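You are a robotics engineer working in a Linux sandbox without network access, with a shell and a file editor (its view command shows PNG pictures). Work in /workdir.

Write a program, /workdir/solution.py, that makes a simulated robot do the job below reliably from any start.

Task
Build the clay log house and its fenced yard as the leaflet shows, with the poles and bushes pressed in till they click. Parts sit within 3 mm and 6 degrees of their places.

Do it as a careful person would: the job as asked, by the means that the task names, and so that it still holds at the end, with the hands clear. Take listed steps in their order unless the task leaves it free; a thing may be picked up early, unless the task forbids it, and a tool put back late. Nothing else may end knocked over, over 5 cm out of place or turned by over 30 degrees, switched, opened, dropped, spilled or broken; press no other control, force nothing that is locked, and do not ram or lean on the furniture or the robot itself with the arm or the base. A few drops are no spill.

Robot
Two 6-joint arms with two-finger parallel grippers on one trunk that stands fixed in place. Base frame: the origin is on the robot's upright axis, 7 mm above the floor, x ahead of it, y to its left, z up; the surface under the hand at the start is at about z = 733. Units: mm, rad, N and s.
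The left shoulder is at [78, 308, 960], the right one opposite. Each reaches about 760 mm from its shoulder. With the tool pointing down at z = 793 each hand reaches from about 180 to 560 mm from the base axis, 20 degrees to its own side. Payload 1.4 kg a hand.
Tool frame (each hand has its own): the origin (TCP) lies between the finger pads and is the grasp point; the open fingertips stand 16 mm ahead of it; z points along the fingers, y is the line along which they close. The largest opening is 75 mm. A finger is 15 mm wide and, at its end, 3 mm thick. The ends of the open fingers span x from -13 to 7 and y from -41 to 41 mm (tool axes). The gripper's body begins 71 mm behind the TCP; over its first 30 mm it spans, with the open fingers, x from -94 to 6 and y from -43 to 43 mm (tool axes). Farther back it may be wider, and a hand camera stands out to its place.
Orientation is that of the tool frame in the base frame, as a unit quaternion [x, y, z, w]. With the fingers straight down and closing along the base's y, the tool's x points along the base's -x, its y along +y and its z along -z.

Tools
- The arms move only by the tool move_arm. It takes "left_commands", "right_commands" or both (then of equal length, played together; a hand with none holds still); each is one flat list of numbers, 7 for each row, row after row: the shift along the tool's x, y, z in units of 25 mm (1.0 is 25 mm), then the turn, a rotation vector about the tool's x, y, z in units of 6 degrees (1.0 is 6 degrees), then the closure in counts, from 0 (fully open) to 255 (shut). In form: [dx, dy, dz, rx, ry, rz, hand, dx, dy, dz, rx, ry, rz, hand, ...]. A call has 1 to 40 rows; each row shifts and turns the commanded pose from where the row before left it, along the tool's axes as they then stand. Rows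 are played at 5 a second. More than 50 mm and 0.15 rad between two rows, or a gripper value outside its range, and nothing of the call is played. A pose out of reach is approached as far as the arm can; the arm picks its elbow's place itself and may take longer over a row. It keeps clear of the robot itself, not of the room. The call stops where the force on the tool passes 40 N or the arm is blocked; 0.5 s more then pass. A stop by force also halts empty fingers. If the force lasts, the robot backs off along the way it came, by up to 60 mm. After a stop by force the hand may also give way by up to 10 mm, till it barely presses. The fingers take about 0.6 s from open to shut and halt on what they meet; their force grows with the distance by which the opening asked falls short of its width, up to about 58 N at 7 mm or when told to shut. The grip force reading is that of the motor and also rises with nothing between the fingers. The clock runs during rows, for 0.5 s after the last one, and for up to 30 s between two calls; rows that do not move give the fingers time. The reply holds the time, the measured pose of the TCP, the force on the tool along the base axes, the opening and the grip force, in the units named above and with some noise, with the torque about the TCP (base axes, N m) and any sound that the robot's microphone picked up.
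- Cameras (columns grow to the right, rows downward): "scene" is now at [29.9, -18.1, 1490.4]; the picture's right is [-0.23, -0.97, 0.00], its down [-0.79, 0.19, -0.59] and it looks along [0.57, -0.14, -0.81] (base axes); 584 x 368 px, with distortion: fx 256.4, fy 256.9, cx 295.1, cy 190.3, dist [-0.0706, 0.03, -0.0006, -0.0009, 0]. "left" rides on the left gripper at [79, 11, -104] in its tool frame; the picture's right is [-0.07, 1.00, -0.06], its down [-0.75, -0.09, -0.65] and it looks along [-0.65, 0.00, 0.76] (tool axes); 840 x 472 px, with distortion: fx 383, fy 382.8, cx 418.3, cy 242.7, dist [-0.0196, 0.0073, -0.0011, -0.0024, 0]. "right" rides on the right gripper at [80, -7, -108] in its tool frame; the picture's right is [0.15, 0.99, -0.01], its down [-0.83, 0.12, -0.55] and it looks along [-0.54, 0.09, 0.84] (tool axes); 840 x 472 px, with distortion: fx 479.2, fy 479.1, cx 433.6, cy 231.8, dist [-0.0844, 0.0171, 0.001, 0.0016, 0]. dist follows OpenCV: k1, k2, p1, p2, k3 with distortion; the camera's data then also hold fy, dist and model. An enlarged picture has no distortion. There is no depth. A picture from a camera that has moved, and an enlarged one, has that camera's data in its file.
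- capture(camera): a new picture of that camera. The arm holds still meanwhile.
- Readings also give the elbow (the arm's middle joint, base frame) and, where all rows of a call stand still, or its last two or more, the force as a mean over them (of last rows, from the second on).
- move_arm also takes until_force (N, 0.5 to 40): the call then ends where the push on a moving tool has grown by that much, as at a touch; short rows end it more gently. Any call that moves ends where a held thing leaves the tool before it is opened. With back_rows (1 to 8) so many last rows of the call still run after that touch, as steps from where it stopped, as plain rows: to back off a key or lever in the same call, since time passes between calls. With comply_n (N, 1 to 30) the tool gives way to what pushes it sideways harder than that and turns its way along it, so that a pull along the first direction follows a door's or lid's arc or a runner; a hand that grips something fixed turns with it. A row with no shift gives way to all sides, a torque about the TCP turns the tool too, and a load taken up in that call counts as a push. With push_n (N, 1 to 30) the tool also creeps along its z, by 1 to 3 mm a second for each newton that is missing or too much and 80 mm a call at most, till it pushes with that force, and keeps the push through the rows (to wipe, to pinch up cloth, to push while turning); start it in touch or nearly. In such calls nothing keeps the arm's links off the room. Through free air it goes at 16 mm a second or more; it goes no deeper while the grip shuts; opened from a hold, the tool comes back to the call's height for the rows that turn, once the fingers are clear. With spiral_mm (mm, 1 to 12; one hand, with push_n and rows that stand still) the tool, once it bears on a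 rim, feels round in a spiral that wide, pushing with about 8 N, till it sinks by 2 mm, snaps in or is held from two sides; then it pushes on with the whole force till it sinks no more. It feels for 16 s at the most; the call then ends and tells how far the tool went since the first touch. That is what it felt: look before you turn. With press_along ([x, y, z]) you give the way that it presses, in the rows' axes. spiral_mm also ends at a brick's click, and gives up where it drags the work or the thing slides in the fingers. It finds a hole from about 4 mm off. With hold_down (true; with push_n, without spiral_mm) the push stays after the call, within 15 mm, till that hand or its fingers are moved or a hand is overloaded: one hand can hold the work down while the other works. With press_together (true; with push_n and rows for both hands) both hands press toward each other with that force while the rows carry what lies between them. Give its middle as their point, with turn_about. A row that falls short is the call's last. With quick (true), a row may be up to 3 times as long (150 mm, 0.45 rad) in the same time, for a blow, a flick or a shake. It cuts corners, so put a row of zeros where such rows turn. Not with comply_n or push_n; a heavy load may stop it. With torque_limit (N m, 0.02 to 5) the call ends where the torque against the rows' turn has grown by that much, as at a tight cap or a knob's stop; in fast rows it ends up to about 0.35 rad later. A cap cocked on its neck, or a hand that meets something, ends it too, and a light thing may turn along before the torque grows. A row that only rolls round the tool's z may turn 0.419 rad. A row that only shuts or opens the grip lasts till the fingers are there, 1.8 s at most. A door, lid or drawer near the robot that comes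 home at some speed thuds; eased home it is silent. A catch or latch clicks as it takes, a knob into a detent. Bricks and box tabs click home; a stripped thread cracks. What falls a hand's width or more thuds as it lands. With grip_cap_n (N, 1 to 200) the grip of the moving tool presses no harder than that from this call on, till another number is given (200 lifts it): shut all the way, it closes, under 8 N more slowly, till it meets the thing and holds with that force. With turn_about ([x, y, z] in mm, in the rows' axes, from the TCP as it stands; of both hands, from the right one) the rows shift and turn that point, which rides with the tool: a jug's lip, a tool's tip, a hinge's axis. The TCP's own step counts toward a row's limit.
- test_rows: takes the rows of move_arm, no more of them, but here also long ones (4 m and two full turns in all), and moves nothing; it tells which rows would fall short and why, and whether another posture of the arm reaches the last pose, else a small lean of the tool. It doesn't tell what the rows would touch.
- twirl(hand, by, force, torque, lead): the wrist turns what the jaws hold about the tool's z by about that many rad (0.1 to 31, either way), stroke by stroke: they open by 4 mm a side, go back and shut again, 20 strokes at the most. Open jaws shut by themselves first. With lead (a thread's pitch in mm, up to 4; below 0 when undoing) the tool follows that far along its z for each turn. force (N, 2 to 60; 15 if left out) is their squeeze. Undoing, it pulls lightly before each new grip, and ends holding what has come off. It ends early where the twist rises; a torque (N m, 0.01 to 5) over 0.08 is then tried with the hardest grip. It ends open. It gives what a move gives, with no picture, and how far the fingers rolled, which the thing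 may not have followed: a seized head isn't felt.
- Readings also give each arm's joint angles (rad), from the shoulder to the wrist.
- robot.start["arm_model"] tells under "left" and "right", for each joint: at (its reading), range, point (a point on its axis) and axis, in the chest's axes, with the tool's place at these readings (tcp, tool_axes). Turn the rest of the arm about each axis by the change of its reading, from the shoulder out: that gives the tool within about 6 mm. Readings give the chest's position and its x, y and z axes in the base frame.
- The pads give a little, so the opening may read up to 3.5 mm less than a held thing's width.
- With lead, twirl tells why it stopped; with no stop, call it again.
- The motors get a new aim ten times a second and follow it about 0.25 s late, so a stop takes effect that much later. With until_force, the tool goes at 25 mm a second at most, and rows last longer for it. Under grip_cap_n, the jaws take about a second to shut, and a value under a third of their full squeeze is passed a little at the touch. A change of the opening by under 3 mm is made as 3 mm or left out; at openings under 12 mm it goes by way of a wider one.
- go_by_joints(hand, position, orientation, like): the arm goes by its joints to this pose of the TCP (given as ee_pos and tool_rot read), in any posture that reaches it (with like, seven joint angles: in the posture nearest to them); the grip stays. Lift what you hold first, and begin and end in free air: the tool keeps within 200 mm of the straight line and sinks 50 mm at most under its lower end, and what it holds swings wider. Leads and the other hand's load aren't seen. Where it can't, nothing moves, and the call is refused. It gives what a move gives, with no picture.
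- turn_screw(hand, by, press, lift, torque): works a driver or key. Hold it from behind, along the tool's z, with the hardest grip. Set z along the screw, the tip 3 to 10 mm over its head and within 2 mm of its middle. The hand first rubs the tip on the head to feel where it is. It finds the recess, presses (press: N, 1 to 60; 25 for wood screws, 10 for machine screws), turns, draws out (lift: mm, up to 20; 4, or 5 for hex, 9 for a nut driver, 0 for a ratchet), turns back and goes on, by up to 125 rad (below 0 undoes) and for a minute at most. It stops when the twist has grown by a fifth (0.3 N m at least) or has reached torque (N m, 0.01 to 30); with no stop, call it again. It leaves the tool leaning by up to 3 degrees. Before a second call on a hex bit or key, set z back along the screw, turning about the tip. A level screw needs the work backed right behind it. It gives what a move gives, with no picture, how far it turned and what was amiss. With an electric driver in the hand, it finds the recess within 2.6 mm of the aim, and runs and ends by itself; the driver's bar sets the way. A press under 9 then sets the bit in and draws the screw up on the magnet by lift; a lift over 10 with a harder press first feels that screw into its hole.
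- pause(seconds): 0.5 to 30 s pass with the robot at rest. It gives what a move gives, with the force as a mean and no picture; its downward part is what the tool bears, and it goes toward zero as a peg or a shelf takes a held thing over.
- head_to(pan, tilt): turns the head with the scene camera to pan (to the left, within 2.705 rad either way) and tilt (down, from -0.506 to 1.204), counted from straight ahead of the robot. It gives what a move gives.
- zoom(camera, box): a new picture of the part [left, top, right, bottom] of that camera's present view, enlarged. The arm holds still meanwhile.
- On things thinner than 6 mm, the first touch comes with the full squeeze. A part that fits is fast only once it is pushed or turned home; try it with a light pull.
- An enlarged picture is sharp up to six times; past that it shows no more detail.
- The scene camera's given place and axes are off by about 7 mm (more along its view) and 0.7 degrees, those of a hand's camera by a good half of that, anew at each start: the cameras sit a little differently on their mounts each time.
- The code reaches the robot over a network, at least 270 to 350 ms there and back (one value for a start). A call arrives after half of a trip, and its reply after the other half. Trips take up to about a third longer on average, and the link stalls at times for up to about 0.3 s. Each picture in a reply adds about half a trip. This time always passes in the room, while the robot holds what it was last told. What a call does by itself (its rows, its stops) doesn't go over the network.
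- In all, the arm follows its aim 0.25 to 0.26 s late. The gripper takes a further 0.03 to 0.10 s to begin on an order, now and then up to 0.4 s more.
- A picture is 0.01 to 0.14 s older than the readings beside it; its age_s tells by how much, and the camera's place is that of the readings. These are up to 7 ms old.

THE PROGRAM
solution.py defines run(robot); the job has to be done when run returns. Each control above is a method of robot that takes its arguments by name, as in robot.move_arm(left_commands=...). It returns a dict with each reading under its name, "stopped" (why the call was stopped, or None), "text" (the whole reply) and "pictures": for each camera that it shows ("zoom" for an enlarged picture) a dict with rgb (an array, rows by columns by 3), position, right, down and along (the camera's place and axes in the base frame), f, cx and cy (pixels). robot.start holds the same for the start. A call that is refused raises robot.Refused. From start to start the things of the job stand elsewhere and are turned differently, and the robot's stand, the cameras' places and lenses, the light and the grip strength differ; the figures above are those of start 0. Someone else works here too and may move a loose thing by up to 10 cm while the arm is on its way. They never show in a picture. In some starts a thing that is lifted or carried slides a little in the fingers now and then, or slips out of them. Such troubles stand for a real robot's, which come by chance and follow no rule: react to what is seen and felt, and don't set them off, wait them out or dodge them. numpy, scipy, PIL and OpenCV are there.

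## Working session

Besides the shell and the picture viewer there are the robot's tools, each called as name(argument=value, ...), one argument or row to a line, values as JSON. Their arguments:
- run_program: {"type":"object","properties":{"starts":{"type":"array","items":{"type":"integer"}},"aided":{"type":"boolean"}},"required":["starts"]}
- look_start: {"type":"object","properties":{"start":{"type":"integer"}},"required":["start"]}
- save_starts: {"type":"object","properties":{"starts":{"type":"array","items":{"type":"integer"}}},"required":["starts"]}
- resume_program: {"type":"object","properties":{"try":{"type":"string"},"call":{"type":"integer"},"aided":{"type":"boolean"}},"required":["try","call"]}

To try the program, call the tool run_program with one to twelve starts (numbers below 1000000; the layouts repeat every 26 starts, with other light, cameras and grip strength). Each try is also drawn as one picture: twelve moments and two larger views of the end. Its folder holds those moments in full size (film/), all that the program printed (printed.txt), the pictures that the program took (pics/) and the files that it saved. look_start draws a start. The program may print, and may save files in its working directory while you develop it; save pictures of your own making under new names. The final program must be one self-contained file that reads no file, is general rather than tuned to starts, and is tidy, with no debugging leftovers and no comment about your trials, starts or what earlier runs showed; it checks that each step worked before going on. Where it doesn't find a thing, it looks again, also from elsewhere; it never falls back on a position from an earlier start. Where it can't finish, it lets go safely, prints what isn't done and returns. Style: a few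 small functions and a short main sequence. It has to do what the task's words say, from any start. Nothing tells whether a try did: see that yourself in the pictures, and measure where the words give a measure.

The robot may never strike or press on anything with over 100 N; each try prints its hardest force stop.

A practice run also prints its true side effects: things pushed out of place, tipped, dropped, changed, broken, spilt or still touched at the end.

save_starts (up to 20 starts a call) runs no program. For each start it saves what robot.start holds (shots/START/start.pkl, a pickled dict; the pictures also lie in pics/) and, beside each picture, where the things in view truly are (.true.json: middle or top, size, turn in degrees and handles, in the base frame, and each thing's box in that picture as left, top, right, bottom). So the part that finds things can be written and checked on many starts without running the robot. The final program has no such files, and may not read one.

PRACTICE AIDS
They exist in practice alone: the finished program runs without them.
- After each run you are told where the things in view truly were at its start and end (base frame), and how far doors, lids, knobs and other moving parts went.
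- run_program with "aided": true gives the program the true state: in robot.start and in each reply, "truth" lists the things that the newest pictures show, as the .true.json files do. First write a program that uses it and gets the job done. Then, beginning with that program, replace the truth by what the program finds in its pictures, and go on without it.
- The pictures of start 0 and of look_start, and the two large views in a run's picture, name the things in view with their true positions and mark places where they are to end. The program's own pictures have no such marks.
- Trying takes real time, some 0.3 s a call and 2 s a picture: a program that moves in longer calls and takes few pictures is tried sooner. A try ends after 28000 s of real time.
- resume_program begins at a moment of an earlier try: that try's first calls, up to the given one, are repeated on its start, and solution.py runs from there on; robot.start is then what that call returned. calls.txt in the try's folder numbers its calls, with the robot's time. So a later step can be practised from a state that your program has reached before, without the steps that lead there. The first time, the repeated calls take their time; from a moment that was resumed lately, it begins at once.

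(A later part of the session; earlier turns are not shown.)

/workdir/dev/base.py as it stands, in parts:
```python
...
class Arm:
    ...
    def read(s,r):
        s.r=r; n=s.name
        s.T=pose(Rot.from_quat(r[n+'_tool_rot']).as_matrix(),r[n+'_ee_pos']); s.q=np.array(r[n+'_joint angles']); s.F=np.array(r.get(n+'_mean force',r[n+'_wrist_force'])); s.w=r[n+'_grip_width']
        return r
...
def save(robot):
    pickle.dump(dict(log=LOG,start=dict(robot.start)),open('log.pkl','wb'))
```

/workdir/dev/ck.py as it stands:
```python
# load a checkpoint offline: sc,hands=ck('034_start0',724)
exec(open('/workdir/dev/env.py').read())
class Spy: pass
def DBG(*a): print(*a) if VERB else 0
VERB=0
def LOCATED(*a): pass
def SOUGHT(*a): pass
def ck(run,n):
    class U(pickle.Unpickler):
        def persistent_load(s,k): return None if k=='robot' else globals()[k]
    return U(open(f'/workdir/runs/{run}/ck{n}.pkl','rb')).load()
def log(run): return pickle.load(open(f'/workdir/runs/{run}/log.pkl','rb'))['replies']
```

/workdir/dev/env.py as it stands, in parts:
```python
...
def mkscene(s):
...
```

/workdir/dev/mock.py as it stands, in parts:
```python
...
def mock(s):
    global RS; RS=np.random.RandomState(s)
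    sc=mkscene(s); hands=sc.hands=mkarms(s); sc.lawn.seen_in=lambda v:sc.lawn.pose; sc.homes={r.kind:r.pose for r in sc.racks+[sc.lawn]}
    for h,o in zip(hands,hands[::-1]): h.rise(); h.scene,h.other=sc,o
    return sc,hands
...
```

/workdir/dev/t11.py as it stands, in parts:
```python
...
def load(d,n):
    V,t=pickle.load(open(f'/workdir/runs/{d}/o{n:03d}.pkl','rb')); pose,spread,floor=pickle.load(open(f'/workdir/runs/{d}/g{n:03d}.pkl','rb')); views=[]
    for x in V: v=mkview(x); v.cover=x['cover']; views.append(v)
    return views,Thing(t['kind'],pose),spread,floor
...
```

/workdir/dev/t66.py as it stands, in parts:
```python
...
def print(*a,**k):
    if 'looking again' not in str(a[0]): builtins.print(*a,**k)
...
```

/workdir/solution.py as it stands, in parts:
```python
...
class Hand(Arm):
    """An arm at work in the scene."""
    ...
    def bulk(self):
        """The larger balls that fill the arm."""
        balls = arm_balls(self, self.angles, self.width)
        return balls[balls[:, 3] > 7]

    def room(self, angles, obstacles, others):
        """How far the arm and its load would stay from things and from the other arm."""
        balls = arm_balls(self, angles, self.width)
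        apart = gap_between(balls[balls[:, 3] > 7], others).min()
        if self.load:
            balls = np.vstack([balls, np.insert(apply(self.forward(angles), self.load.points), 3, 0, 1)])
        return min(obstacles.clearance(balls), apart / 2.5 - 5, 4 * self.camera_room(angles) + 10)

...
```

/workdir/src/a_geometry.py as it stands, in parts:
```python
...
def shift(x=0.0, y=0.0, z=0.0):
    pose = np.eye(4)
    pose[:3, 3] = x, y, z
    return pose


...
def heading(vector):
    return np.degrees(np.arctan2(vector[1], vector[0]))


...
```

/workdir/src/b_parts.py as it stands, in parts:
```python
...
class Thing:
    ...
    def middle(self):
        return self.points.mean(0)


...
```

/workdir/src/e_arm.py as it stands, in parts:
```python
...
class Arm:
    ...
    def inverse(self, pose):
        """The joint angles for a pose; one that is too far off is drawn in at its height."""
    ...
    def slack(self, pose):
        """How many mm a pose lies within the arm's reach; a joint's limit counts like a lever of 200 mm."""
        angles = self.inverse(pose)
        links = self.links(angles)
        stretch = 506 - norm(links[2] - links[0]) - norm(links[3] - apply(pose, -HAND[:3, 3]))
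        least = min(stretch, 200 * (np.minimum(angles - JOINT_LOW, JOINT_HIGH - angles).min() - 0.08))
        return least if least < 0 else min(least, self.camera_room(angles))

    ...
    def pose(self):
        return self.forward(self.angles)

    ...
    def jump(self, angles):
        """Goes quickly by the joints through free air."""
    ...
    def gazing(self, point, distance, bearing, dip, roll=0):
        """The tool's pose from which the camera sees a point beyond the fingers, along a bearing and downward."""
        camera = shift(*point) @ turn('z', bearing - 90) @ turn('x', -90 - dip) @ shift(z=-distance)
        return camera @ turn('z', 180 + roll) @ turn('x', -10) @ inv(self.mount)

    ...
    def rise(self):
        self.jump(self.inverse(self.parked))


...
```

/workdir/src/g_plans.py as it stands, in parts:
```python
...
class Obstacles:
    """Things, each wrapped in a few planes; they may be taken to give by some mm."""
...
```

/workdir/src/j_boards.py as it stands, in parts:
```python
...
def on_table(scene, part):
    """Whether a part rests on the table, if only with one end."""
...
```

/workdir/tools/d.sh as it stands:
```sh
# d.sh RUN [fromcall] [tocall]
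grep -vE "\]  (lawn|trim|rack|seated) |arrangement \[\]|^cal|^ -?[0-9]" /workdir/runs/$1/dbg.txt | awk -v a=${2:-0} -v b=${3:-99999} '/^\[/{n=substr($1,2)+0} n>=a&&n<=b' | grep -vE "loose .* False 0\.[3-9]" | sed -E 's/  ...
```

View /workdir/runs/051_start22/s64.jpg

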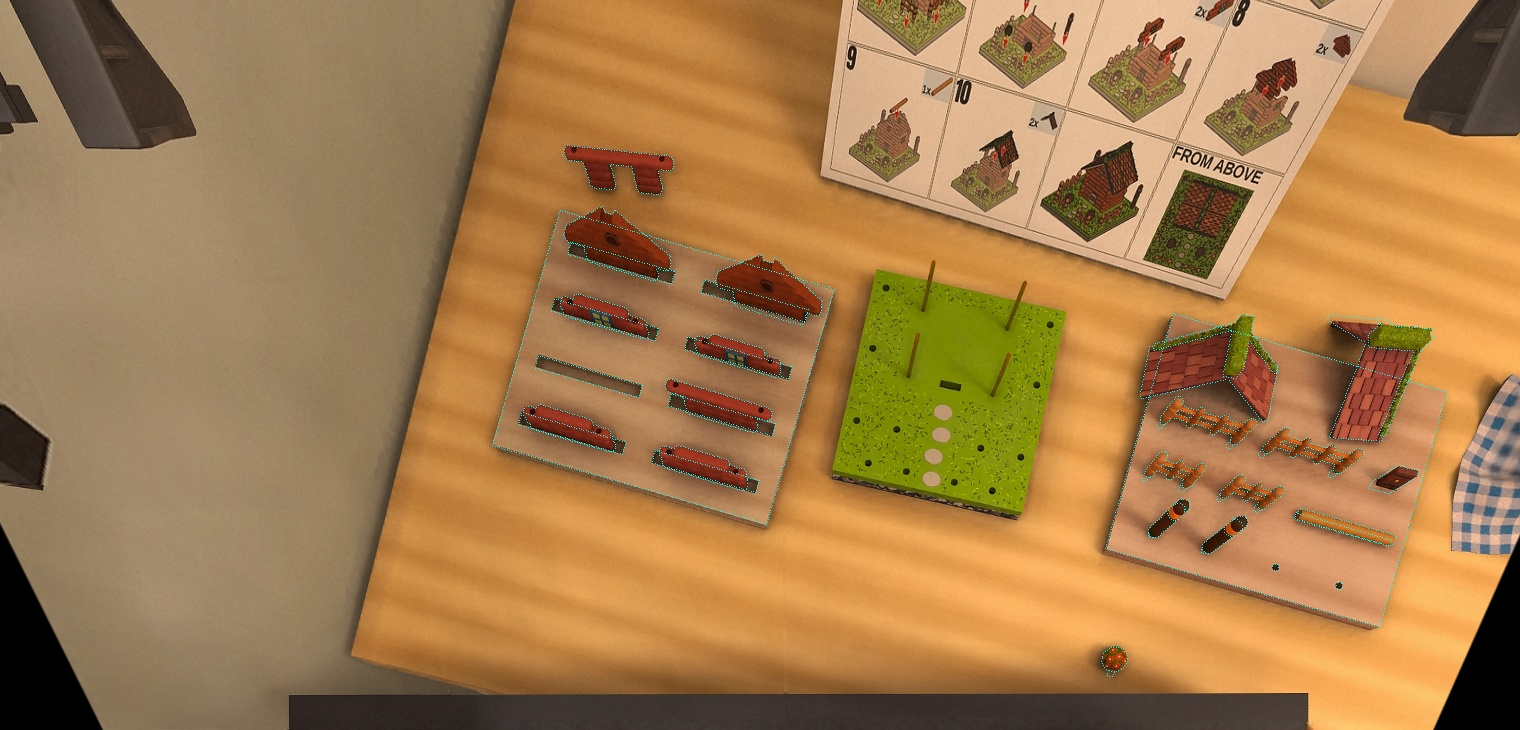

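View /workdir/runs/051_start23/s64.jpg

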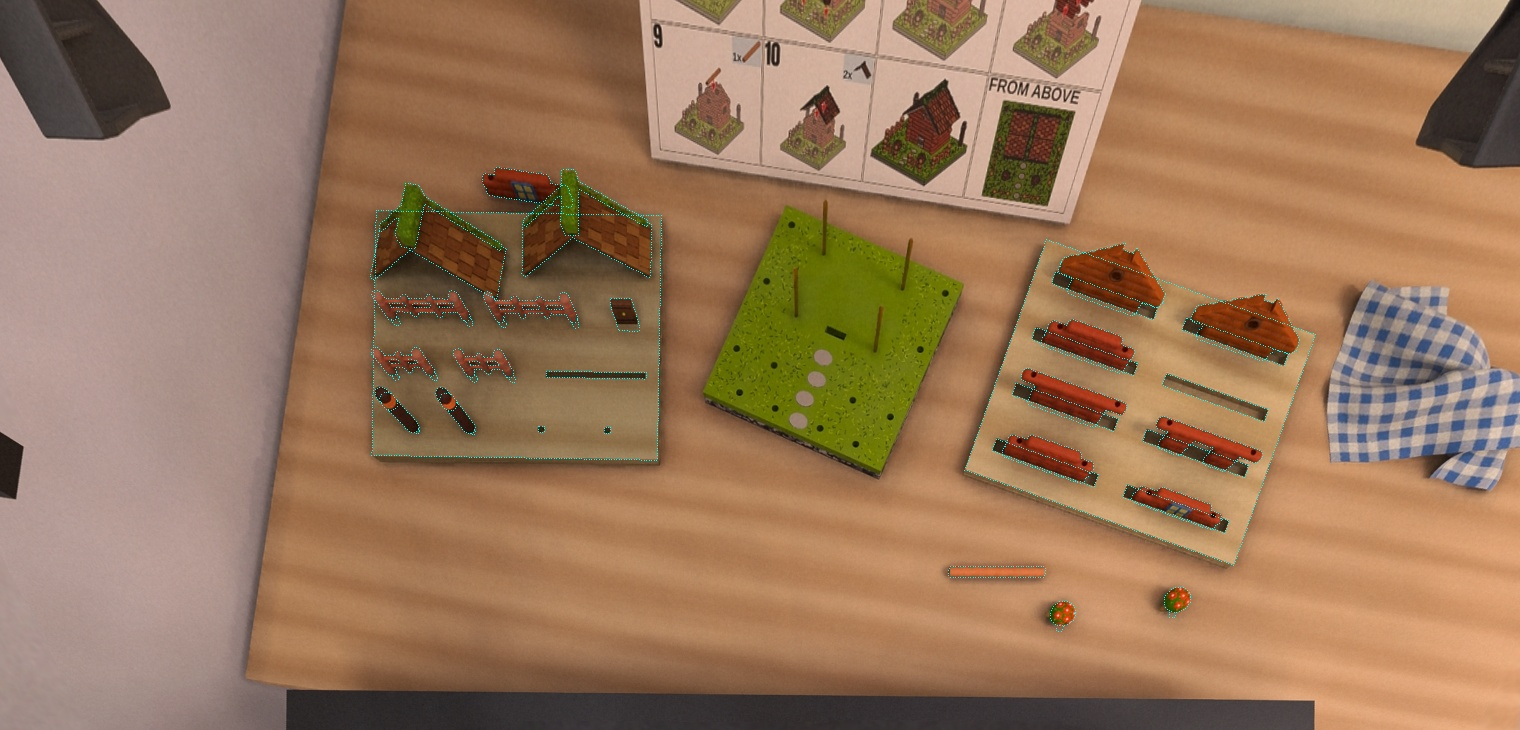

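```bash
cd /workdir && for s in 22 23; do echo == $s; W=170 tools/d.sh 051_start$s 0 380 | grep -vE "landed|probed|pushed|located|gripped" | head -60; done
```

```text
== 22
 0.26] res [1.75 1.8 1.82 2.27]
[64] loose bush False 0.04 [440.5 -528.5 762.7]
[64] loose bush True 0.06 [389.2 -127.4 765.7]
[64] surveyed; missing ['bush'] wall [380 -13.9]
ckpt 64
[64] arrangement [('wall rack', array([-60, 60])), ('lawn', array([-128., 115.]))]
[64] ===== drag wall rack [-60 60] left plain end wall [-60 60.]
[76] hauled [-60 60.] [-61.1 60.5 0.1 0.3 0.5 -0.1] [2.5, -2.1, 2.0]
[82] arrangement [('lawn', array([-128., 105.]))]
[82] ===== drag lawn [-128.2 105.4] right dowel [-128.2 105.4]
[96] hauled [-128.2 105.4] [-135.6 107.4 -2.4 0.2 1.8 0.8] [4.7, -6.1, -2.5]
[102] arrangement [('wall rack', array([0, 30])), ('lawn', array([-11., 21.]))]
[102] ===== drag wall rack [0 30] left gable [0 30.]
[115] hauled [0 30.] [0.9 34.7 -0.4 1 0.1 1.1] [4.0, -2.3, 1.7]
[122] arrangement [('lawn', array([-21., 1.]))]
[122] ===== drag lawn [-20.9 1.4] left dowel [-20.9 1.4]
[129] hauled [-20.9 1.4] [-23.6 1.1 -0.5 -0.3 1.2 -0 ] [11.2, -1.4, 2.8]
[149] loose bush False 0.04 [440.9 -528.3 762.8]
[149] loose bush True 0.08 [261.6 6.3 766.2]
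[149] surveyed; missing ['bush'] wall [380 -13.9]
ckpt 149
[149] ===== lower side wall
[157] fetched lower side wall left 0.57
[173] SEAT lower side wall 
ckpt 173
[173] ===== lower side wall
[184] fetched lower side wall left 0.84
[201] SEAT lower side wall 
ckpt 201
[201] ===== door
[211] fetched door right 0.08
[230] SEAT door 
ckpt 230
[230] ===== doorway wall
[230] TROUBLE Stuck('no doorway wall can be brought to its place') next_move < <lambda> < fetch < place_part | 
ckpt 230
[237] sought #12 doorway wall 0.66 [686.3 175.7 747.9 -0.9 -0.7 -97.6] 
[252] loose bush False 0.18 [693.8 134.9 763.2]
[252] surveyed; missing [] wall [380 -13.9]
[252] TROUBLE Stuck('no doorway wall can be brought to its place') next_move < <lambda> < fetch < place_part | 
ckpt 252
[256] sought #13 doorway wall 0.72 [686.2 176.1 748.3 -0.3 -1.2 -97.4] 
[271] loose bush False 0.13 [693.5 133.8 762.7]
[271] loose bush True 0.08 [261.6 6.3 766.4]
[271] surveyed; missing ['bush'] wall [380 -13.9]
[278] loose bush True 0.28 [673.1 -478.2 766.2]
[279] TROUBLE Stuck('no doorway wall can be brought to its place') next_move < <lambda> < fetch < place_part | 
ckpt 279
[283] sought #14 doorway wall 0.71 [686.5 175.9 747.8 -0.3 1 82.7] 
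[298] loose bush False 0.08 [679 142.6 763.8]
[298] loose bush True 0.08 [261.8 6.2 765.8]
[298] surveyed; missing ['bush'] wall [380 -13.9]
[305] loose bush True 0.32 [675.6 -481.8 766.5]
[306] arrangement [('yard rack', array([-20, 0]))]
[306] ===== aside roof half
[322] ===== aside roof half
[345] ===== drag yard rack [-20 0] right short fence [-20 0.]
[357] hauled [-20 0.] [-27.3 3.4 0.4 0.5 2.2 0.3] [2.9, 0.7, 3.7]
[377] loose bush False 0.05 [477.1 -105.7 763.7]
[377] loose bush True 0.08 [261.3 6.2 767 ]
== 23
[64] surveyed; missing [] wall [510 -8.6]
ckpt 64
[64] arrangement [('lawn', array([-170., 42.])), ('yard rack', array([-20, 0]))]
[64] ===== drag lawn [-170.1 42.3] right dowel [-86.9 21.6]
[74] hauled [-86.9 21.6] [-87.7 24.4 -2.6 0.4 0.4 -0 ] [12.2, 0.1, 1.6]
[80] arrangement [('lawn', array([-92., 39.])), ('yard rack', array([-20, 0]))]
[80] ===== drag lawn [-92.1 38.7] right dowel [-92.1 38.7]
[90] hauled [-92.1 38.7] [-101.9 41 -3.5 0.2 2 -0.2] [6.0, -5.6, 2.4]
[96] arrangement [('lawn', array([-17., -17.])), ('yard rack', array([-20, 0]))]
[96] ===== drag lawn [-17.2 -17.3] left dowel [-17.2 -17.3]
[103] hauled [-17.2 -17.3] [-22.8 -24.3 0.2 -1.4 1.3 -0.4] [9.0, 5.3, 1.2]
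[109] arrangement [('yard rack', array([-20, 0]))]
[109] ===== drag yard rack [-20 0] left short fence [-20 0.]
[120] hauled [-20 0.] [-31.8 -0.1 0.1 0 2.7 0.3] [1.2, -0.1, 0.4]
[140] surveyed; missing [] wall [510 -8.6]
ckpt 140
[140] ===== lower side wall
[155] fetched lower side wall right 0.81
[171] SEAT lower side wall 
ckpt 171
[171] ===== lower side wall
[186] fetched lower side wall right 1.14
[202] SEAT lower side wall 
ckpt 202
[202] ===== door
[215] fetched door left 0.1
[239] SEAT door 
ckpt 239
[239] ===== doorway wall
[249] fetched doorway wall right 1.75
[268] SEAT doorway wall 
ckpt 268
[268] ===== plain end wall
[280] fetched plain end wall right 1.39
[296] SEAT plain end wall 
ckpt 296
[296] ===== short fence
[307] fetched short fence left 0.25
[324] SEAT short fence 
ckpt 324
[324] ===== short fence
[338] fetched short fence left 0.18
[355] SEAT short fence 
ckpt 355
[355] ===== long fence
[370] fetched long fence left 0.15
```

```bash
cd /workdir && python3 - <<'E'
import json,glob
for s in (22,23):
  for f in sorted(glob.glob(f'shots/{s}/pics/*.true.json')):
    d=json.load(open(f)); 
    L=d if isinstance(d,list) else d.get('things',d)
    print(f,len(L))
    for t in L:
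        if any(k in str(t.get('name','')) for k in('bush','wall','beam')): print('  ',{k:v for k,v in t.items() if k in('name','middle','top','turn','turn_deg')})
E
cat runs/051_start22/printed.txt | tail -5; ls runs/051_start22 | grep -v '^o' | tr '\n' ' '
```

```text
shots/22/pics/000_left.true.json 16
   {'name': 'lower side wall'}
   {'name': 'lower side wall'}
   {'name': 'doorway wall'}
   {'name': 'plain end wall'}
   {'name': 'window wall'}
   {'name': 'window wall'}
   {'name': 'ridge beam'}
shots/22/pics/000_right.true.json 16
   {'name': 'lower side wall'}
   {'name': 'lower side wall'}
   {'name': 'doorway wall'}
   {'name': 'plain end wall'}
   {'name': 'window wall'}
   {'name': 'window wall'}
   {'name': 'ridge beam'}
shots/22/pics/000_scene.true.json 16
   {'name': 'lower side wall'}
   {'name': 'lower side wall'}
   {'name': 'doorway wall'}
   {'name': 'plain end wall'}
   {'name': 'window wall'}
   {'name': 'window wall'}
   {'name': 'ridge beam'}
shots/23/pics/000_left.true.json 16
   {'name': 'lower side wall'}
   {'name': 'lower side wall'}
   {'name': 'doorway wall'}
   {'name': 'plain end wall'}
   {'name': 'window wall'}
   {'name': 'window wall'}
   {'name': 'ridge beam'}
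shots/23/pics/000_right.true.json 16
   {'name': 'lower side wall'}
   {'name': 'lower side wall'}
   {'name': 'doorway wall'}
   {'name': 'plain end wall'}
   {'name': 'window wall'}
   {'name': 'window wall'}
   {'name': 'ridge beam'}
shots/23/pics/000_scene.true.json 16
   {'name': 'lower side wall'}
   {'name': 'lower side wall'}
   {'name': 'doorway wall'}
   {'name': 'plain end wall'}
   {'name': 'window wall'}
   {'name': 'window wall'}
   {'name': 'ridge beam'}
the bush is not where it was; looking again
no doorway wall can be brought to its place; looking again
no doorway wall can be brought to its place; looking again
Not built: doorway wall, plain end wall, short fence, short fence, long fence, long fence, bush, bush, pole, pole, window wall, window wall, gable, gable, beam, roof half, roof half
real s 1944 cpu 556
calls.txt ck149.pkl ck173.pkl ck201.pkl ck230.pkl ck252.pkl ck279.pkl ck377.pkl ck396.pkl ck428.pkl ck458.pkl ck485.pkl ck64.pkl dbg.txt film film.png g001.pkl g002.pkl g003.pkl g004.pkl g005.pkl g006.pkl g007.pkl g008.pkl g009.pkl g010.pkl g011.pkl g015.pkl g016.pkl g017.pkl g018.pkl g019.pkl g022.pkl g023.pkl k012.pkl k013.pkl k014.pkl k020.pkl k021.pkl k024.pkl k025.pkl k026.pkl log.pkl pics printed.txt s149.jpg s149.pkl s252.jpg s252.pkl s271.jpg s271.pkl s298.jpg s298.pkl s377.jpg s377.pkl s396.jpg s396.pkl s415.jpg s415.pkl s450.jpg s450.pkl s477.jpg s477.pkl s64.jpg s64.pkl solution.py 
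```

look_start(
  start=22,
)

```text
time_s: 0.0
left_ee_pos: [312.1, 357.3, 979.0]
left_tool_rot: [-0.001, 1.0, -0.003, -0.01]
left_wrist_force: [-0.7, -0.2, 0.0]
left_torque: [-0.03, 0.02, -0.01]
left_grip_width: 75.0
left_gripper_force: 0.1
left_joint angles: [-0.192, 0.129, 0.0, 1.695, 1.337, 1.569, -0.19]
left_elbow: [113.0, 310.1, 1222.0]
right_ee_pos: [300.4, -404.6, 1013.4]
right_tool_rot: [0.001, 1.0, -0.006, 0.003]
right_wrist_force: [-0.5, -0.3, -0.2]
right_torque: [-0.01, 0.01, -0.01]
right_grip_width: 75.0
right_gripper_force: 0.0
right_joint angles: [-0.347, 0.113, 0.0, 1.571, 1.445, 1.58, -0.347]
right_elbow: [106.9, -317.0, 1222.0]
chest position: [-0.1, 0.1, 960.1]
chest axes: [[1.0, 0.0, 0.0], [0.0, 1.0, 0.0], [0.0, 0.0, 1.0]]
head pan, tilt: [-0.387, 0.965]
pictures: runs/053_start22/pics/000_scene.png, runs/053_start22/pics/000_right.png, runs/053_start22/pics/000_left.png
```

```bash
cd /workdir && python3 - <<'E'
from PIL import Image
a=Image.open('runs/053_start22/pics/000_scene.png'); print(a.size)
b=Image.open('runs/053_start22/pics/000_right.png'); print(b.size)
import pickle,numpy as np
d=pickle.load(open('shots/22/start.pkl','rb'))
s=Image.fromarray(d['pictures']['scene']['rgb']).resize((584*2,368*2),Image.LANCZOS)
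r=Image.fromarray(d['pictures']['right']['rgb'])
W=Image.new('RGB',(1168,736+472)); W.paste(s,(0,0)); W.paste(r,(0,736)); W.save('v/a.png')
import json
for t in json.load(open('shots/22/pics/000_scene.true.json')): print(str(t)[:200])
E
```

```text
(584, 368)
(840, 472)
time_s
things
```

View /workdir/v/a.png

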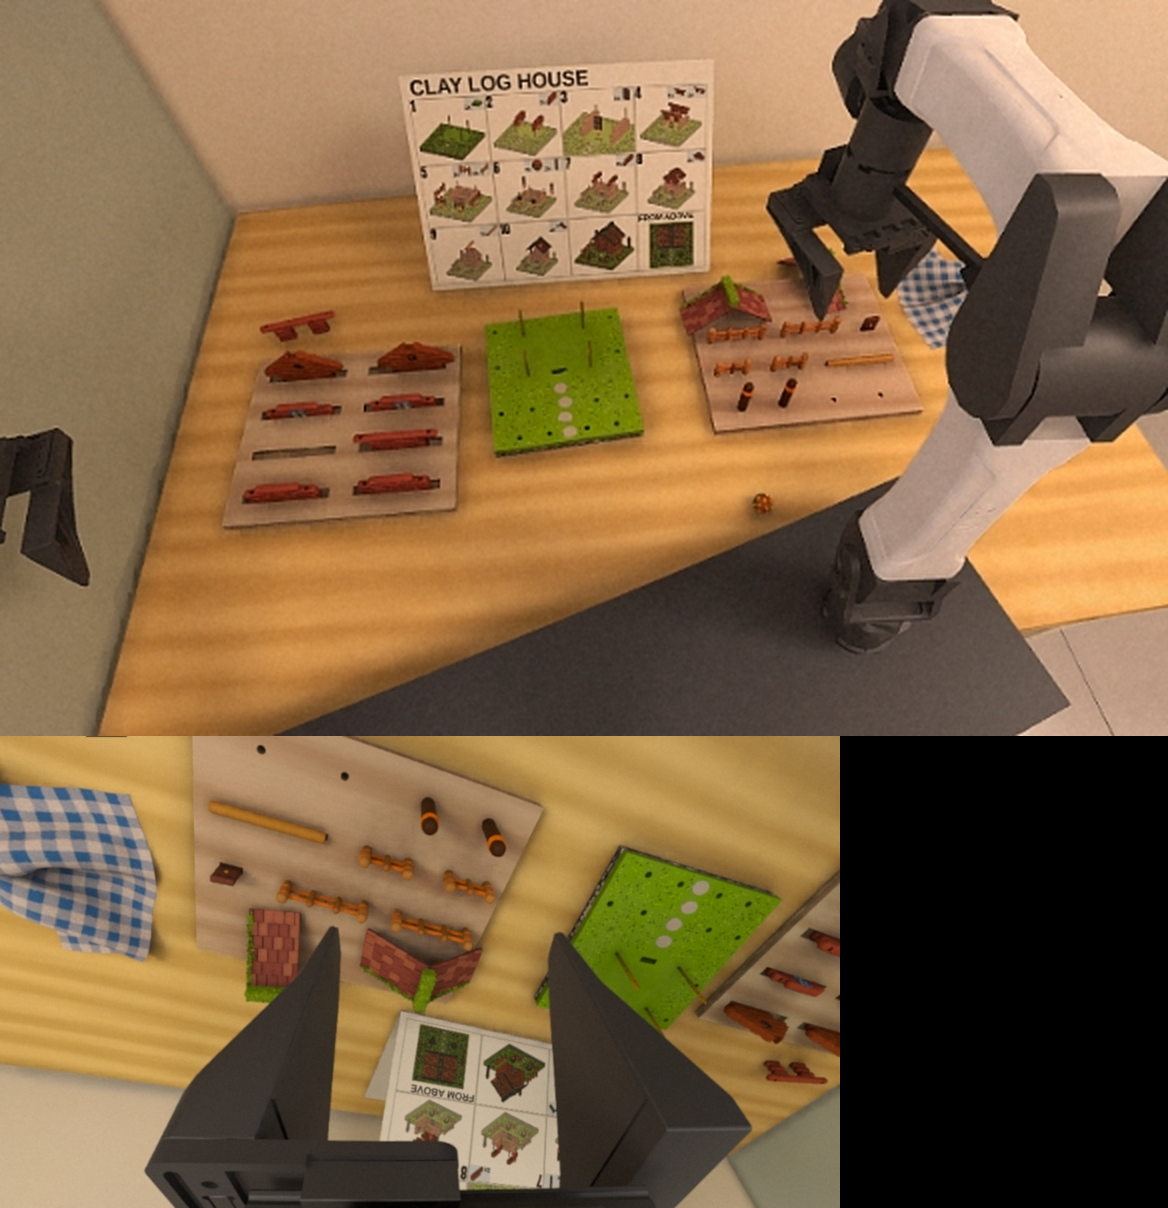

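```bash
cd /workdir && ls runs/051_start22/film; python3 - <<'E'
from PIL import Image
a=Image.open('runs/051_start22/film.png'); print(a.size)
E
python3 - <<'E'
exec(open('/workdir/dev/ck.py').read())
for s in list(range(26)):
    sc=mkscene(s)
    print(s,[ (p.kind[:7],p.middle[:2].round().astype(int).tolist()) for p in sc.parts if on_table(sc,p)], round(heading(sc.fixtures[3].pose[:,0])))
E
```

```text
00_0s.png
01_26s.png
02_60s.png
03_113s.png
04_142s.png
05_176s.png
06_264s.png
07_327s.png
08_435s.png
09_576s.png
10_845s.png
11_980s.png
(1280, 1000)
0 [('doorway', [478, 359]), ('beam', [214, -453]), ('bush', [255, -222]), ('bush', [336, -236])] -10
1 [('roof ha', [639, -350]), ('bush', [334, -162]), ('bush', [250, -322])] 2
2 [('roof ha', [616, -200]), ('beam', [348, -249]), ('bush', [266, -215]), ('bush', [341, -119])] -7
3 [('roof ha', [682, -272]), ('bush', [340, -164]), ('bush', [401, -166])] 0
4 [('doorway', [362, 408]), ('beam', [287, -59]), ('bush', [346, -184]), ('bush', [388, -42])] 0
5 [('lower s', [385, 371]), ('bush', [389, -395]), ('bush', [352, -228])] 0
6 [('roof ha', [608, -147]), ('roof ha', [653, -329]), ('beam', [323, -310]), ('bush', [362, -166]), ('bush', [419, -185])] 5
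7 [('roof ha', [516, -520]), ('bush', [251, -335]), ('bush', [232, -193])] -14
8 [('roof ha', [612, -257]), ('bush', [336, -202]), ('bush', [237, -282])] -12
9 [('roof ha', [545, -264]), ('lower s', [556, 112]), ('beam', [221, -138]), ('bush', [289, -242]), ('bush', [341, -193])] -14
10 [('roof ha', [435, 180]), ('roof ha', [629, -386]), ('window ', [386, 285]), ('bush', [355, -382]), ('bush', [340, -313])] 0
11 [('roof ha', [633, -126]), ('bush', [302, -69]), ('bush', [358, -25])] 0
12 [('roof ha', [628, -331]), ('bush', [388, -266]), ('bush', [320, -227])] 4
13 [('roof ha', [546, -355]), ('roof ha', [521, -486]), ('bush', [274, -251]), ('bush', [253, -363])] -13
14 [('beam', [416, -280]), ('bush', [410, -401]), ('bush', [308, -232])] 5
15 [('bush', [399, -266]), ('bush', [324, -195])] 9
16 [('bush', [395, -163]), ('bush', [376, -238])] 0
17 [('roof ha', [626, 369]), ('bush', [257, -243]), ('bush', [350, -171])] -1
18 [('doorway', [515, 461]), ('bush', [292, -249]), ('bush', [363, -214])] -3
19 [('roof ha', [698, -295]), ('beam', [479, -331]), ('bush', [419, -216])] 12
20 [('bush', [344, -148]), ('bush', [309, -299])] 3
21 [('roof ha', [663, -275]), ('beam', [404, -94]), ('bush', [334, -258]), ('bush', [263, -212])] 4
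22 [('roof ha', [489, -399]), ('roof ha', [495, -548]), ('doorway', [692, 175]), ('bush', [218, -309])] -14
23 [('window ', [681, 269]), ('beam', [305, -195]), ('bush', [277, -370]), ('bush', [263, -258])] -9
24 [('window ', [442, 328]), ('beam', [367, -128]), ('bush', [392, -168]), ('bush', [315, -32])] 13
25 [('roof ha', [598, -370]), ('beam', [250, -266]), ('bush', [327, -147]), ('bush', [340, -284])] -3
```

View /workdir/runs/051_start22/film.png

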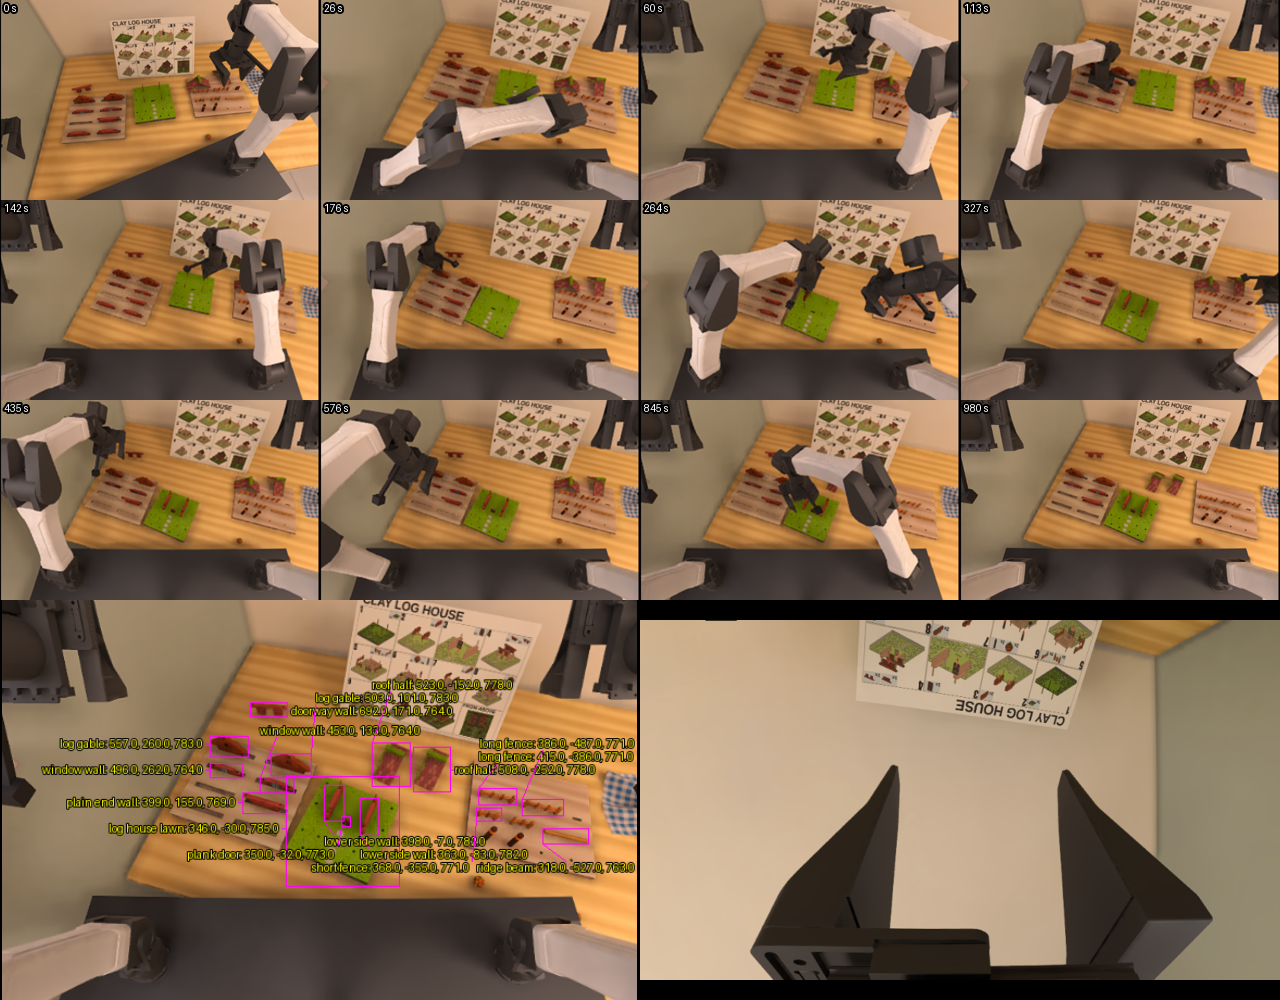

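```bash
cd /workdir && cat mk.sh; cat dev/env.py | head -40; grep -n "def plan_of" -A22 src/c_views.py; grep -n "class Head" -A45 src/c_views.py; python3 - <<'E'
exec(open('/workdir/dev/mock.py').read())
sc,hands=mock(22)
h=hands[1]
for spot in [(150,-350),(150,-150),(150,0)]:
  th=Thing('bush',shift(*spot,sc.height+10))
  for h in hands:
    obstacles=Obstacles(sc.things); others=h.other.bulk()
    ok=[(d,b,dip) for d in (260,340,420) for dip in (30,45,60,75) for b in range(-180,180,15) if h.slack(p:=h.gazing(th.middle,d,b,dip))>0 and h.room(h.inverse(p),obstacles,others)>25]
    print(spot,h.name,ok)
E
```

```text
#!/bin/bash
# mk.sh [run call]
cd /workdir; cat src/*.py ${MAIN:-} dev/dbg.py > solution.py
if [ -n "$1" ]; then echo "RESUME=('$1',$2)" >> solution.py; else echo "RESUME=None" >> solution.py; fi
python3 -c "compile(open('solution.py').read(),'s','exec')"
import glob,pickle,time,sys,os
for f in sorted(glob.glob('/workdir/src/*.py')): exec(compile(open(f).read(),f,'exec'))
sys.path.insert(0,'/workdir/tools'); from geo import loadpics,bgr,mont
np.set_printoptions(precision=2, suppress=True, linewidth=200)
class RB:
    def __init__(s,start): s.start=start
def mkarms(s=0):
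    rb=RB(pickle.load(open(f'/workdir/shots/{s}/start.pkl','rb'))); return [Hand(rb,n) for n in ('left','right')]
class Replay:
    class Refused(Exception): pass
    def __init__(s,d):
        s.D=pickle.load(open(d+'/log.pkl','rb')); s.start=s.D['start']; s.n=0
        s.files=[f for f in sorted(glob.glob(d+'/pics/*.png'),key=lambda f:int(os.path.basename(f).split('_')[0])) if not os.path.basename(f).startswith('000_')]; s.k=0
    def __getattr__(s,name):
        def call(**kw):
            n,k,r=s.D['replies'][s.n]
            if name=='go_by_joints' and n!=name: raise s.Refused()
            assert n==name,(s.n,n,name); s.n+=1
            for p in r.get('pictures',{}).values(): p['rgb']=bgr(cv2.imread(s.files[s.k])); s.k+=1
            return r
        return call
from truth import things
KIND={'log gable':'gable','plank door':'door','ridge beam':'beam','corner pole':'pole','rose bush':'bush'}
def truthparts(s,lawn):
    th=things(s); t=[t for t in th if 'lawn' in t['name']][0]; W=lawn@inv(shift(*np.array(t['centre'])-[0,0,21])@turn('z',t['yaw'])); out=[]
    for t in th:
        k=KIND.get(t['name'],t['name'])
        if k not in SHAPES: continue
        P=np.vstack([p for v in SHAPES[k].values() for p in v]); c=(P.max(0)+P.min(0))/2
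        out.append((k,W@shift(*t['centre'])@turn('z',t['yaw']-(90 if k=='roof half' else 0))@shift(*-c),t['tilt']))
    return out
def mkview(d): return View(d['rgb'],d['lens'],d['pose'])
def draw(im,view,kind,pose,col=(255,255,0),s=1):
    pts=view.project(outline(view,kind,pose,1.5/view.scale(pose[:3,3])/s*2)[0])
    for p in ((pts+.5)*s-.5).round().astype(int):
        if 0<=p[1]<im.shape[0] and 0<=p[0]<im.shape[1]: im[p[1],p[0]]=col
class O: pass
def mkscene(s):
    d=pickle.load(open(f'/workdir/dev/sc{s}.pkl','rb')); l=Lawn.__new__(Lawn); l.kind='lawn'; l.pose=d['lawn']; sc=Scene(None,[],l)
    sc.parts=[Thing(p['kind'],p['pose']) for p in d['parts']]; sc.racks=[Thing(p['kind'],p['pose']) for p in d['racks']]
126:def plan_of(whole, look, height):
127-    """The table as if a camera looked straight down on it, at 1 mm a pixel, pieced together from enlarged pictures."""
128-    x, y, z = whole.pose[:3, 3]
129-    lens = np.array([[z - height, 0, 800 - y], [0, z - height, 880 - x], [0, 0, 1]])
130-    plan = View(None, lens, shift(x, y, z) @ turn('z', 90) @ DOWN)
131-    wide, _ = repaint(whole, plan)
132-    plan.rgb, best = wide.copy(), 0
133-    for point in product((270, 500, 720), (-520, -160, 200, 560), [height]):
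134-        if sample(wide, plan.project([point])).any():
135-            tile, margin = repaint(look(point), plan)
136-            tile = np.dstack([matched(tile[..., k], wide[..., k], margin > 8) for k in range(3)])
137-            plan.rgb[margin > best] = tile[margin > best]
138-            best = np.maximum(best, margin)
139-    return plan
140-
141-
142-def repaint(view, plan):
143-    """A picture turned into the plan's, and how far each pixel lies from its border."""
144-    mapping = view.lens @ view.pose[:3, :3].T @ plan.pose[:3, :3] @ inv(plan.lens)
145-    margin = cv2.distanceTransform(np.pad(np.ones(np.subtract(view.rgb.shape[:2], 4), np.uint8), 2), cv2.DIST_C, 3)
146-    flags = cv2.INTER_LINEAR | cv2.WARP_INVERSE_MAP
147-    return [cv2.warpPerspective(image, mapping, (1520, 730), flags=flags) for image in (view.rgb, margin)]
148-
103:class Head:
104-    """The scene camera."""
105-
106-    def __init__(self, robot, pan):
107-        self.robot, self.correction = robot, np.eye(4)
108-        robot.head_to(pan=pan, tilt=1.05)
109-        self.whole = self.overview()
110-
111-    def overview(self):
112-        rows, columns = self.robot.start['pictures']['scene']['rgb'].shape[:2]
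113-        return as_view(self.robot.zoom(camera='scene', box=[0, 0, columns, rows])['pictures']['zoom'])
114-
115-    def look(self, point, times):
116-        view = enlarge(self.robot, 'scene', self.whole, point, times)
117-        view.pose = self.correction @ view.pose
118-        return view
119-
120-    def plan(self, height):
121-        whole = self.overview()
122-        whole.pose = self.correction @ whole.pose
123-        return plan_of(whole, lambda point: self.look(point, 4), height)
124-
125-
126-def plan_of(whole, look, height):
127-    """The table as if a camera looked straight down on it, at 1 mm a pixel, pieced together from enlarged pictures."""
128-    x, y, z = whole.pose[:3, 3]
129-    lens = np.array([[z - height, 0, 800 - y], [0, z - height, 880 - x], [0, 0, 1]])
130-    plan = View(None, lens, shift(x, y, z) @ turn('z', 90) @ DOWN)
131-    wide, _ = repaint(whole, plan)
132-    plan.rgb, best = wide.copy(), 0
133-    for point in product((270, 500, 720), (-520, -160, 200, 560), [height]):
134-        if sample(wide, plan.project([point])).any():
135-            tile, margin = repaint(look(point), plan)
136-            tile = np.dstack([matched(tile[..., k], wide[..., k], margin > 8) for k in range(3)])
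137-            plan.rgb[margin > best] = tile[margin > best]
138-            best = np.maximum(best, margin)
139-    return plan
140-
141-
142-def repaint(view, plan):
143-    """A picture turned into the plan's, and how far each pixel lies from its border."""
144-    mapping = view.lens @ view.pose[:3, :3].T @ plan.pose[:3, :3] @ inv(plan.lens)
145-    margin = cv2.distanceTransform(np.pad(np.ones(np.subtract(view.rgb.shape[:2], 4), np.uint8), 2), cv2.DIST_C, 3)
146-    flags = cv2.INTER_LINEAR | cv2.WARP_INVERSE_MAP
147-    return [cv2.warpPerspective(image, mapping, (1520, 730), flags=flags) for image in (view.rgb, margin)]
148-
(150, -350) left []
(150, -350) right []
(150, -150) left [(340, -150, 30), (340, -135, 30), (340, -120, 30), (420, -135, 30), (420, -120, 30), (420, -105, 30), (420, -120, 45), (420, -105, 45)]
(150, -150) right [(340, 30, 60), (340, 90, 60), (340, 105, 60), (340, 120, 60), (340, 135, 60), (340, 150, 60), (340, 0, 75), (340, 15, 75)]
(150, 0) left [(260, -165, 30), (340, -150, 30), (340, -135, 30), (340, -120, 30), (340, -165, 45), (340, -150, 45), (340, -135, 45), (340, -120, 45), (340, -180, 60), (340, -165, 60), (340, -150, 60), (340, -135, 60), (340, -120, 60), (340, -105, 60), (420, -135, 30), (420, -120, 30), (420, -105, 30), (420, -135, 45), (420, -120, 45), (420, -105, 45)]
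(150, 0) right [(340, 135, 30), (340, 135, 45), (340, 150, 45), (340, 165, 45), (340, -180, 60), (340, 120, 60), (340, 135, 60), (340, 150, 60), (340, 165, 60), (420, 120, 30), (420, 90, 45), (420, 105, 45), (420, 120, 45), (420, 135, 45), (420, 150, 45)]
```

```bash
cd /workdir && cat dev/dbg.py; python3 - <<'E'
exec(open('/workdir/dev/mock.py').read())
sc,hands=mock(22)
for spot in [(170,-350),(170,-250)]:
  th=Thing('bush',shift(*spot,sc.height+10))
  for h in hands:
    obstacles=Obstacles(sc.things); others=h.other.bulk()
    ok=[(d,b,dip) for d in (260,340,420,500) for dip in (20,30,45,60,75,85) for b in range(-180,180,15) if h.slack(p:=h.gazing(th.middle,d,b,dip))>0 and h.room(h.inverse(p),obstacles,others)>25]
    print(spot,h.name,ok)
E
```

```text
# ---- development hooks
import pickle, time, traceback
np.set_printoptions(precision=2, suppress=True, linewidth=200)
LOG=[]; REPLIES=[]
def P(*a):
    print(*a,file=open('dbg.txt','a'))
class Spy:
    def __init__(s,robot): s.r=robot; s.start=robot.start; s.Refused=robot.Refused; s.n=0; s.t=0
    def __getattr__(s,name):
        def call(**kw):
            r=getattr(s.r,name)(**kw); s.n+=1; s.t=r.get('time_s',s.t)
            REPLIES.append((name,kw,{k:({c:{a:b for a,b in p.items() if a!='rgb'} for c,p in v.items()} if k=='pictures' else v) for k,v in r.items()}))
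            return r
        return call
_ls=least_squares
def least_squares(f,x,**kw):
    r=_ls(f,x,**kw)
    if len(x)==34 and kw['loss']=='cauchy': P('cal',r.x,'res',np.sort(abs(f(r.x)))[-4:])
    return r
_run=run
def run(robot):
    global SPY
    SPY=Spy(robot); t0=time.time()
    try: _run(SPY)
    finally:
        pickle.dump(dict(start=dict(SPY.start),replies=REPLIES,log=LOG),open('log.pkl','wb')); print('real s',round(time.time()-t0),'cpu',round(time.process_time()))
import os
NPIC=[0]
def SOUND(r): return [l for l in r['text'].split('\n') if 'heard' in l]
def DBG(tag,*a):
    if a and isinstance(a[0],list) and a[0] and isinstance(a[0][0],View):
        views,thing=a[:2]; a=(thing.kind,)+a[2:]; NPIC[0]+=1; ims=[]
        for v in views:
            im=np.ascontiguousarray(v.rgb[...,::-1]); im[cv2.morphologyEx(v.cover,cv2.MORPH_GRADIENT,np.ones((2,2)))>0]=(255,0,255)
            for p in v.project(outline(v,thing.kind,thing.pose,3/v.scale(thing.pose[:3,3]))[0]).round().astype(int):
                if 0<=p[1]<im.shape[0] and 0<=p[0]<im.shape[1]: im[p[1],p[0]]=(255,255,0)
            ims.append(im)
        cv2.imwrite(f'o{NPIC[0]:03d}.jpg',np.hstack(ims),[cv2.IMWRITE_JPEG_QUALITY,93])
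        pickle.dump(([dict(rgb=v.rgb,lens=v.lens,pose=v.pose,cover=v.cover) for v in views],thing.__dict__),open(f'o{NPIC[0]:03d}.pkl','wb')); tag+=f' #{NPIC[0]}'
    P(f'[{SPY.n} {SPY.t:.0f}s]',tag,*[np.round(x,1) if isinstance(x,np.ndarray) else round(x,2) if isinstance(x,float) else x for x in a])
class _Pk(pickle.Pickler):
    def persistent_id(s,o):
        if isinstance(o,Spy): return 'robot'
        if isinstance(o,type) and globals().get(o.__name__) is o and o.__module__==Spy.__module__: return o.__name__
class _Un(pickle.Unpickler):
    def persistent_load(s,k): return SPY if k=='robot' else globals()[k]
T0=time.time(); LIMIT=9000
def CKPT(*state):
    state[0].plan.__dict__.pop('colours',0)
    _Pk(open(f'ck{SPY.n}.pkl','wb')).dump(state); P('ckpt',SPY.n)
    if time.time()-T0>LIMIT: raise SystemError('time limit')
def RESTORE(robot):
    SPY.n=RESUME[1]; SPY.start=pickle.load(open(f'/workdir/runs/{RESUME[0]}/log.pkl','rb'))['start']; st=_Un(open(f'/workdir/runs/{RESUME[0]}/ck{RESUME[1]}.pkl','rb')).load()
    if len(st[0].fixtures)==3: st[0].fixtures.insert(2,Thing('neck',np.eye(4)))
    st[0].hands=st[1]; st[0].setbacks=0; st[1][0].clicks=st[1][1].clicks=0; st[0].__dict__.setdefault('latest',None); st[0].__dict__.setdefault('phantoms',[])
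    return st
KINDS={'log gable':'gable','plank door':'door','ridge beam':'beam','corner pole':'pole','rose bush':'bush'}
STATE={}
def TRUE(thing):
    """truth minus estimate, in the part's axes"""
    sc=STATE.get('scene'); lawn=part=None
    pts=np.vstack(pieces_of(thing.kind,np.eye(4))); c=apply(thing.pose,(pts.max(0)+pts.min(0))/2)
    for n,kw,r in REPLIES[::-1]:
        lawn=next((t for t in r.get('truth') or [] if 'lawn' in t['name']),None)
        if lawn: break
    if not lawn or not sc: return ''
    W=sc.lawn.pose@inv(shift(*np.array(lawn['centre'])-[0,0,21])@turn('z',lawn['yaw']))
    o=[(apply(W,t['centre'])-c,t) for t in REPLIES[-1][2].get('truth') or [] if KINDS.get(t['name'],t['name'])==thing.kind]
    if not o: return ''
    d,t=min(o,key=lambda e:norm(e[0])); yaw=(t['yaw']+heading(W[:,0])-heading(thing.pose[:,0])+45)%90-45
    return f"true{np.round(d@thing.pose[:3,:3],1)} yaw {yaw:.0f} tilt {t['tilt']}/{np.degrees(np.arccos(min(1,thing.pose[2,2]))):.0f}"
def LOCATED(views,part,spread,floor,found,score,options):
    DBG('located',views,found,score,untwist(inv(part.pose)@found.pose),' '.join(f'{s:.2f}' for s,_ in options),TRUE(found))
    pickle.dump((part.pose,spread,floor),open(f'g{NPIC[0]:03d}.pkl','wb'))
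def TROUBLE(t):
    DBG('TROUBLE',repr(t),' < '.join(f.name for f in traceback.extract_tb(t.__traceback__)[:0:-1]),'|',REPLIES[-1][2]['text'][:300].replace('\n',' / ') if REPLIES and REPLIES[-1][2].get('stopped') else '')
def SURVEYED(sc):
    STATE['scene']=sc; v=sc.plan; im=np.ascontiguousarray(v.rgb[...,::-1])
    for t in sc.parts+sc.racks:
        for p in v.project(outline(v,t.kind,t.pose,2.5)[0]).round().astype(int):
            if 0<=p[1]<im.shape[0] and 0<=p[0]<im.shape[1]: im[p[1],p[0]]=(255,255,0)
    cv2.imwrite(f's{SPY.n}.jpg',im); DBG('surveyed; missing',sc.missing,'wall',untwist(sc.fixtures[-1].pose)[[1,5]])
    pickle.dump(dict(plan=dict(rgb=v.rgb,lens=v.lens,pose=v.pose),lawn=sc.lawn.pose,built=sc.built),open(f's{SPY.n}.pkl','wb'))
TRIES=8
def SOUGHT(hand,views,part,fallen,score,found):
    sc=hand.scene; f=found or fallen
    DBG('sought',[hand.screened(v,f,part) for v in views],f,score,untwist(f.pose),TRUE(f))
    pickle.dump(dict(part=part.pose,fallen=fallen.pose,things=[t.__dict__ if t is not sc.lawn else dict(kind='lawn',pose=t.pose) for t in sc.things if t is not part]),open(f'k{NPIC[0]:03d}.pkl','wb'))
_LOC=LOCATED
def LOCATED(*a):
    if not any(f.name=='seek' for f in traceback.extract_stack()): _LOC(*a)
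# deliberate drops
DROPS=os.path.exists('/workdir/dev/drops.txt') and dict(l.strip().split(':') for l in open('/workdir/dev/drops.txt') if ':' in l) or {}
_ins=Fitting.insert
def _dropping(self):
    h=self.hand; sc=h.scene; done=sc.__dict__.setdefault('dropped',[])
    if self.kind in DROPS and self.kind not in done:
        done.append(self.kind); rs=np.random.RandomState(int(abs(h.pose[0,3])*100)); lo,hi=0,rs.choice([0,.6])
        if rs.rand()<.5: return _ins(self)
        goal=h.holding(shift(z=ENTRIES[self.kind][0]+30)@self.seat); f=rs.uniform(lo,hi); mid=nudged(h.pose,f*difference(goal,h.pose)); mid[2,3]=max(mid[2,3],sc.height+110)
        while h.room(h.inverse(mid),Obstacles(sc.things),h.other.bulk())<15 and mid[2,3]<1000: mid[2,3]+=10
        h.travel(mid) if hi else h.slide(shift(z=-12)@h.pose); h.opening=h.width+10; h.play([h.aim]); h.opening=0; h.play([h.aim]); DBG('DROPPED',self.kind,f,mid[:3,3])
        raise Trouble('the held thing left the tool')
    return _ins(self)
Fitting.insert=_dropping

_rel=Fitting.release
def _release(self):
    _rel(self); DBG('SEAT',self.kind,TRUE(Thing(self.kind,self.seat)))
Fitting.release=_release
(170, -350) left [(420, -120, 20), (420, -105, 20), (500, -120, 20), (500, -105, 20), (500, -120, 30), (500, -105, 30), (500, -90, 30)]
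(170, -350) right [(340, -105, 60), (340, -90, 60), (340, 45, 60), (340, 60, 60), (340, -135, 75), (340, 75, 75), (340, 90, 75), (340, 105, 75)]
(170, -250) left [(340, -135, 20), (340, -120, 20), (340, -135, 30), (420, -135, 20), (420, -120, 20), (420, -105, 20), (420, -120, 30), (420, -105, 30), (500, -120, 20), (500, -105, 20), (500, -120, 30), (500, -105, 30), (500, -90, 30), (500, -105, 45), (500, -90, 45)]
(170, -250) right [(340, 90, 60), (340, 105, 60), (340, 120, 60), (340, -105, 75), (340, -90, 75), (340, 120, 75), (340, 135, 75), (340, 150, 75)]
```

```bash
cd /workdir && cp -r src /tmp/src_bak12 && cat > /tmp/m1.py <<'E'
def run(robot):
    hands = [Hand(robot, 'left'), Hand(robot, 'right')]
    for h in hands: h.rise()
    h=hands[0]
    for k,(spot,d,b,dip) in enumerate([((170,-250,765),420,-120,30),((170,-250,765),420,-135,20),((170,-250,765),500,-105,45)]):
        h.jump(h.inverse(h.gazing(spot,d,b,dip)))
        r=robot.capture(camera='left')
        print([(t['name'],t['centre']) for t in r.get('truth',[]) if 'bush' in t['name'] or 'pole' in t['name']])
E
MAIN=/tmp/m1.py ./mk.sh
```

```text
(no output)
```

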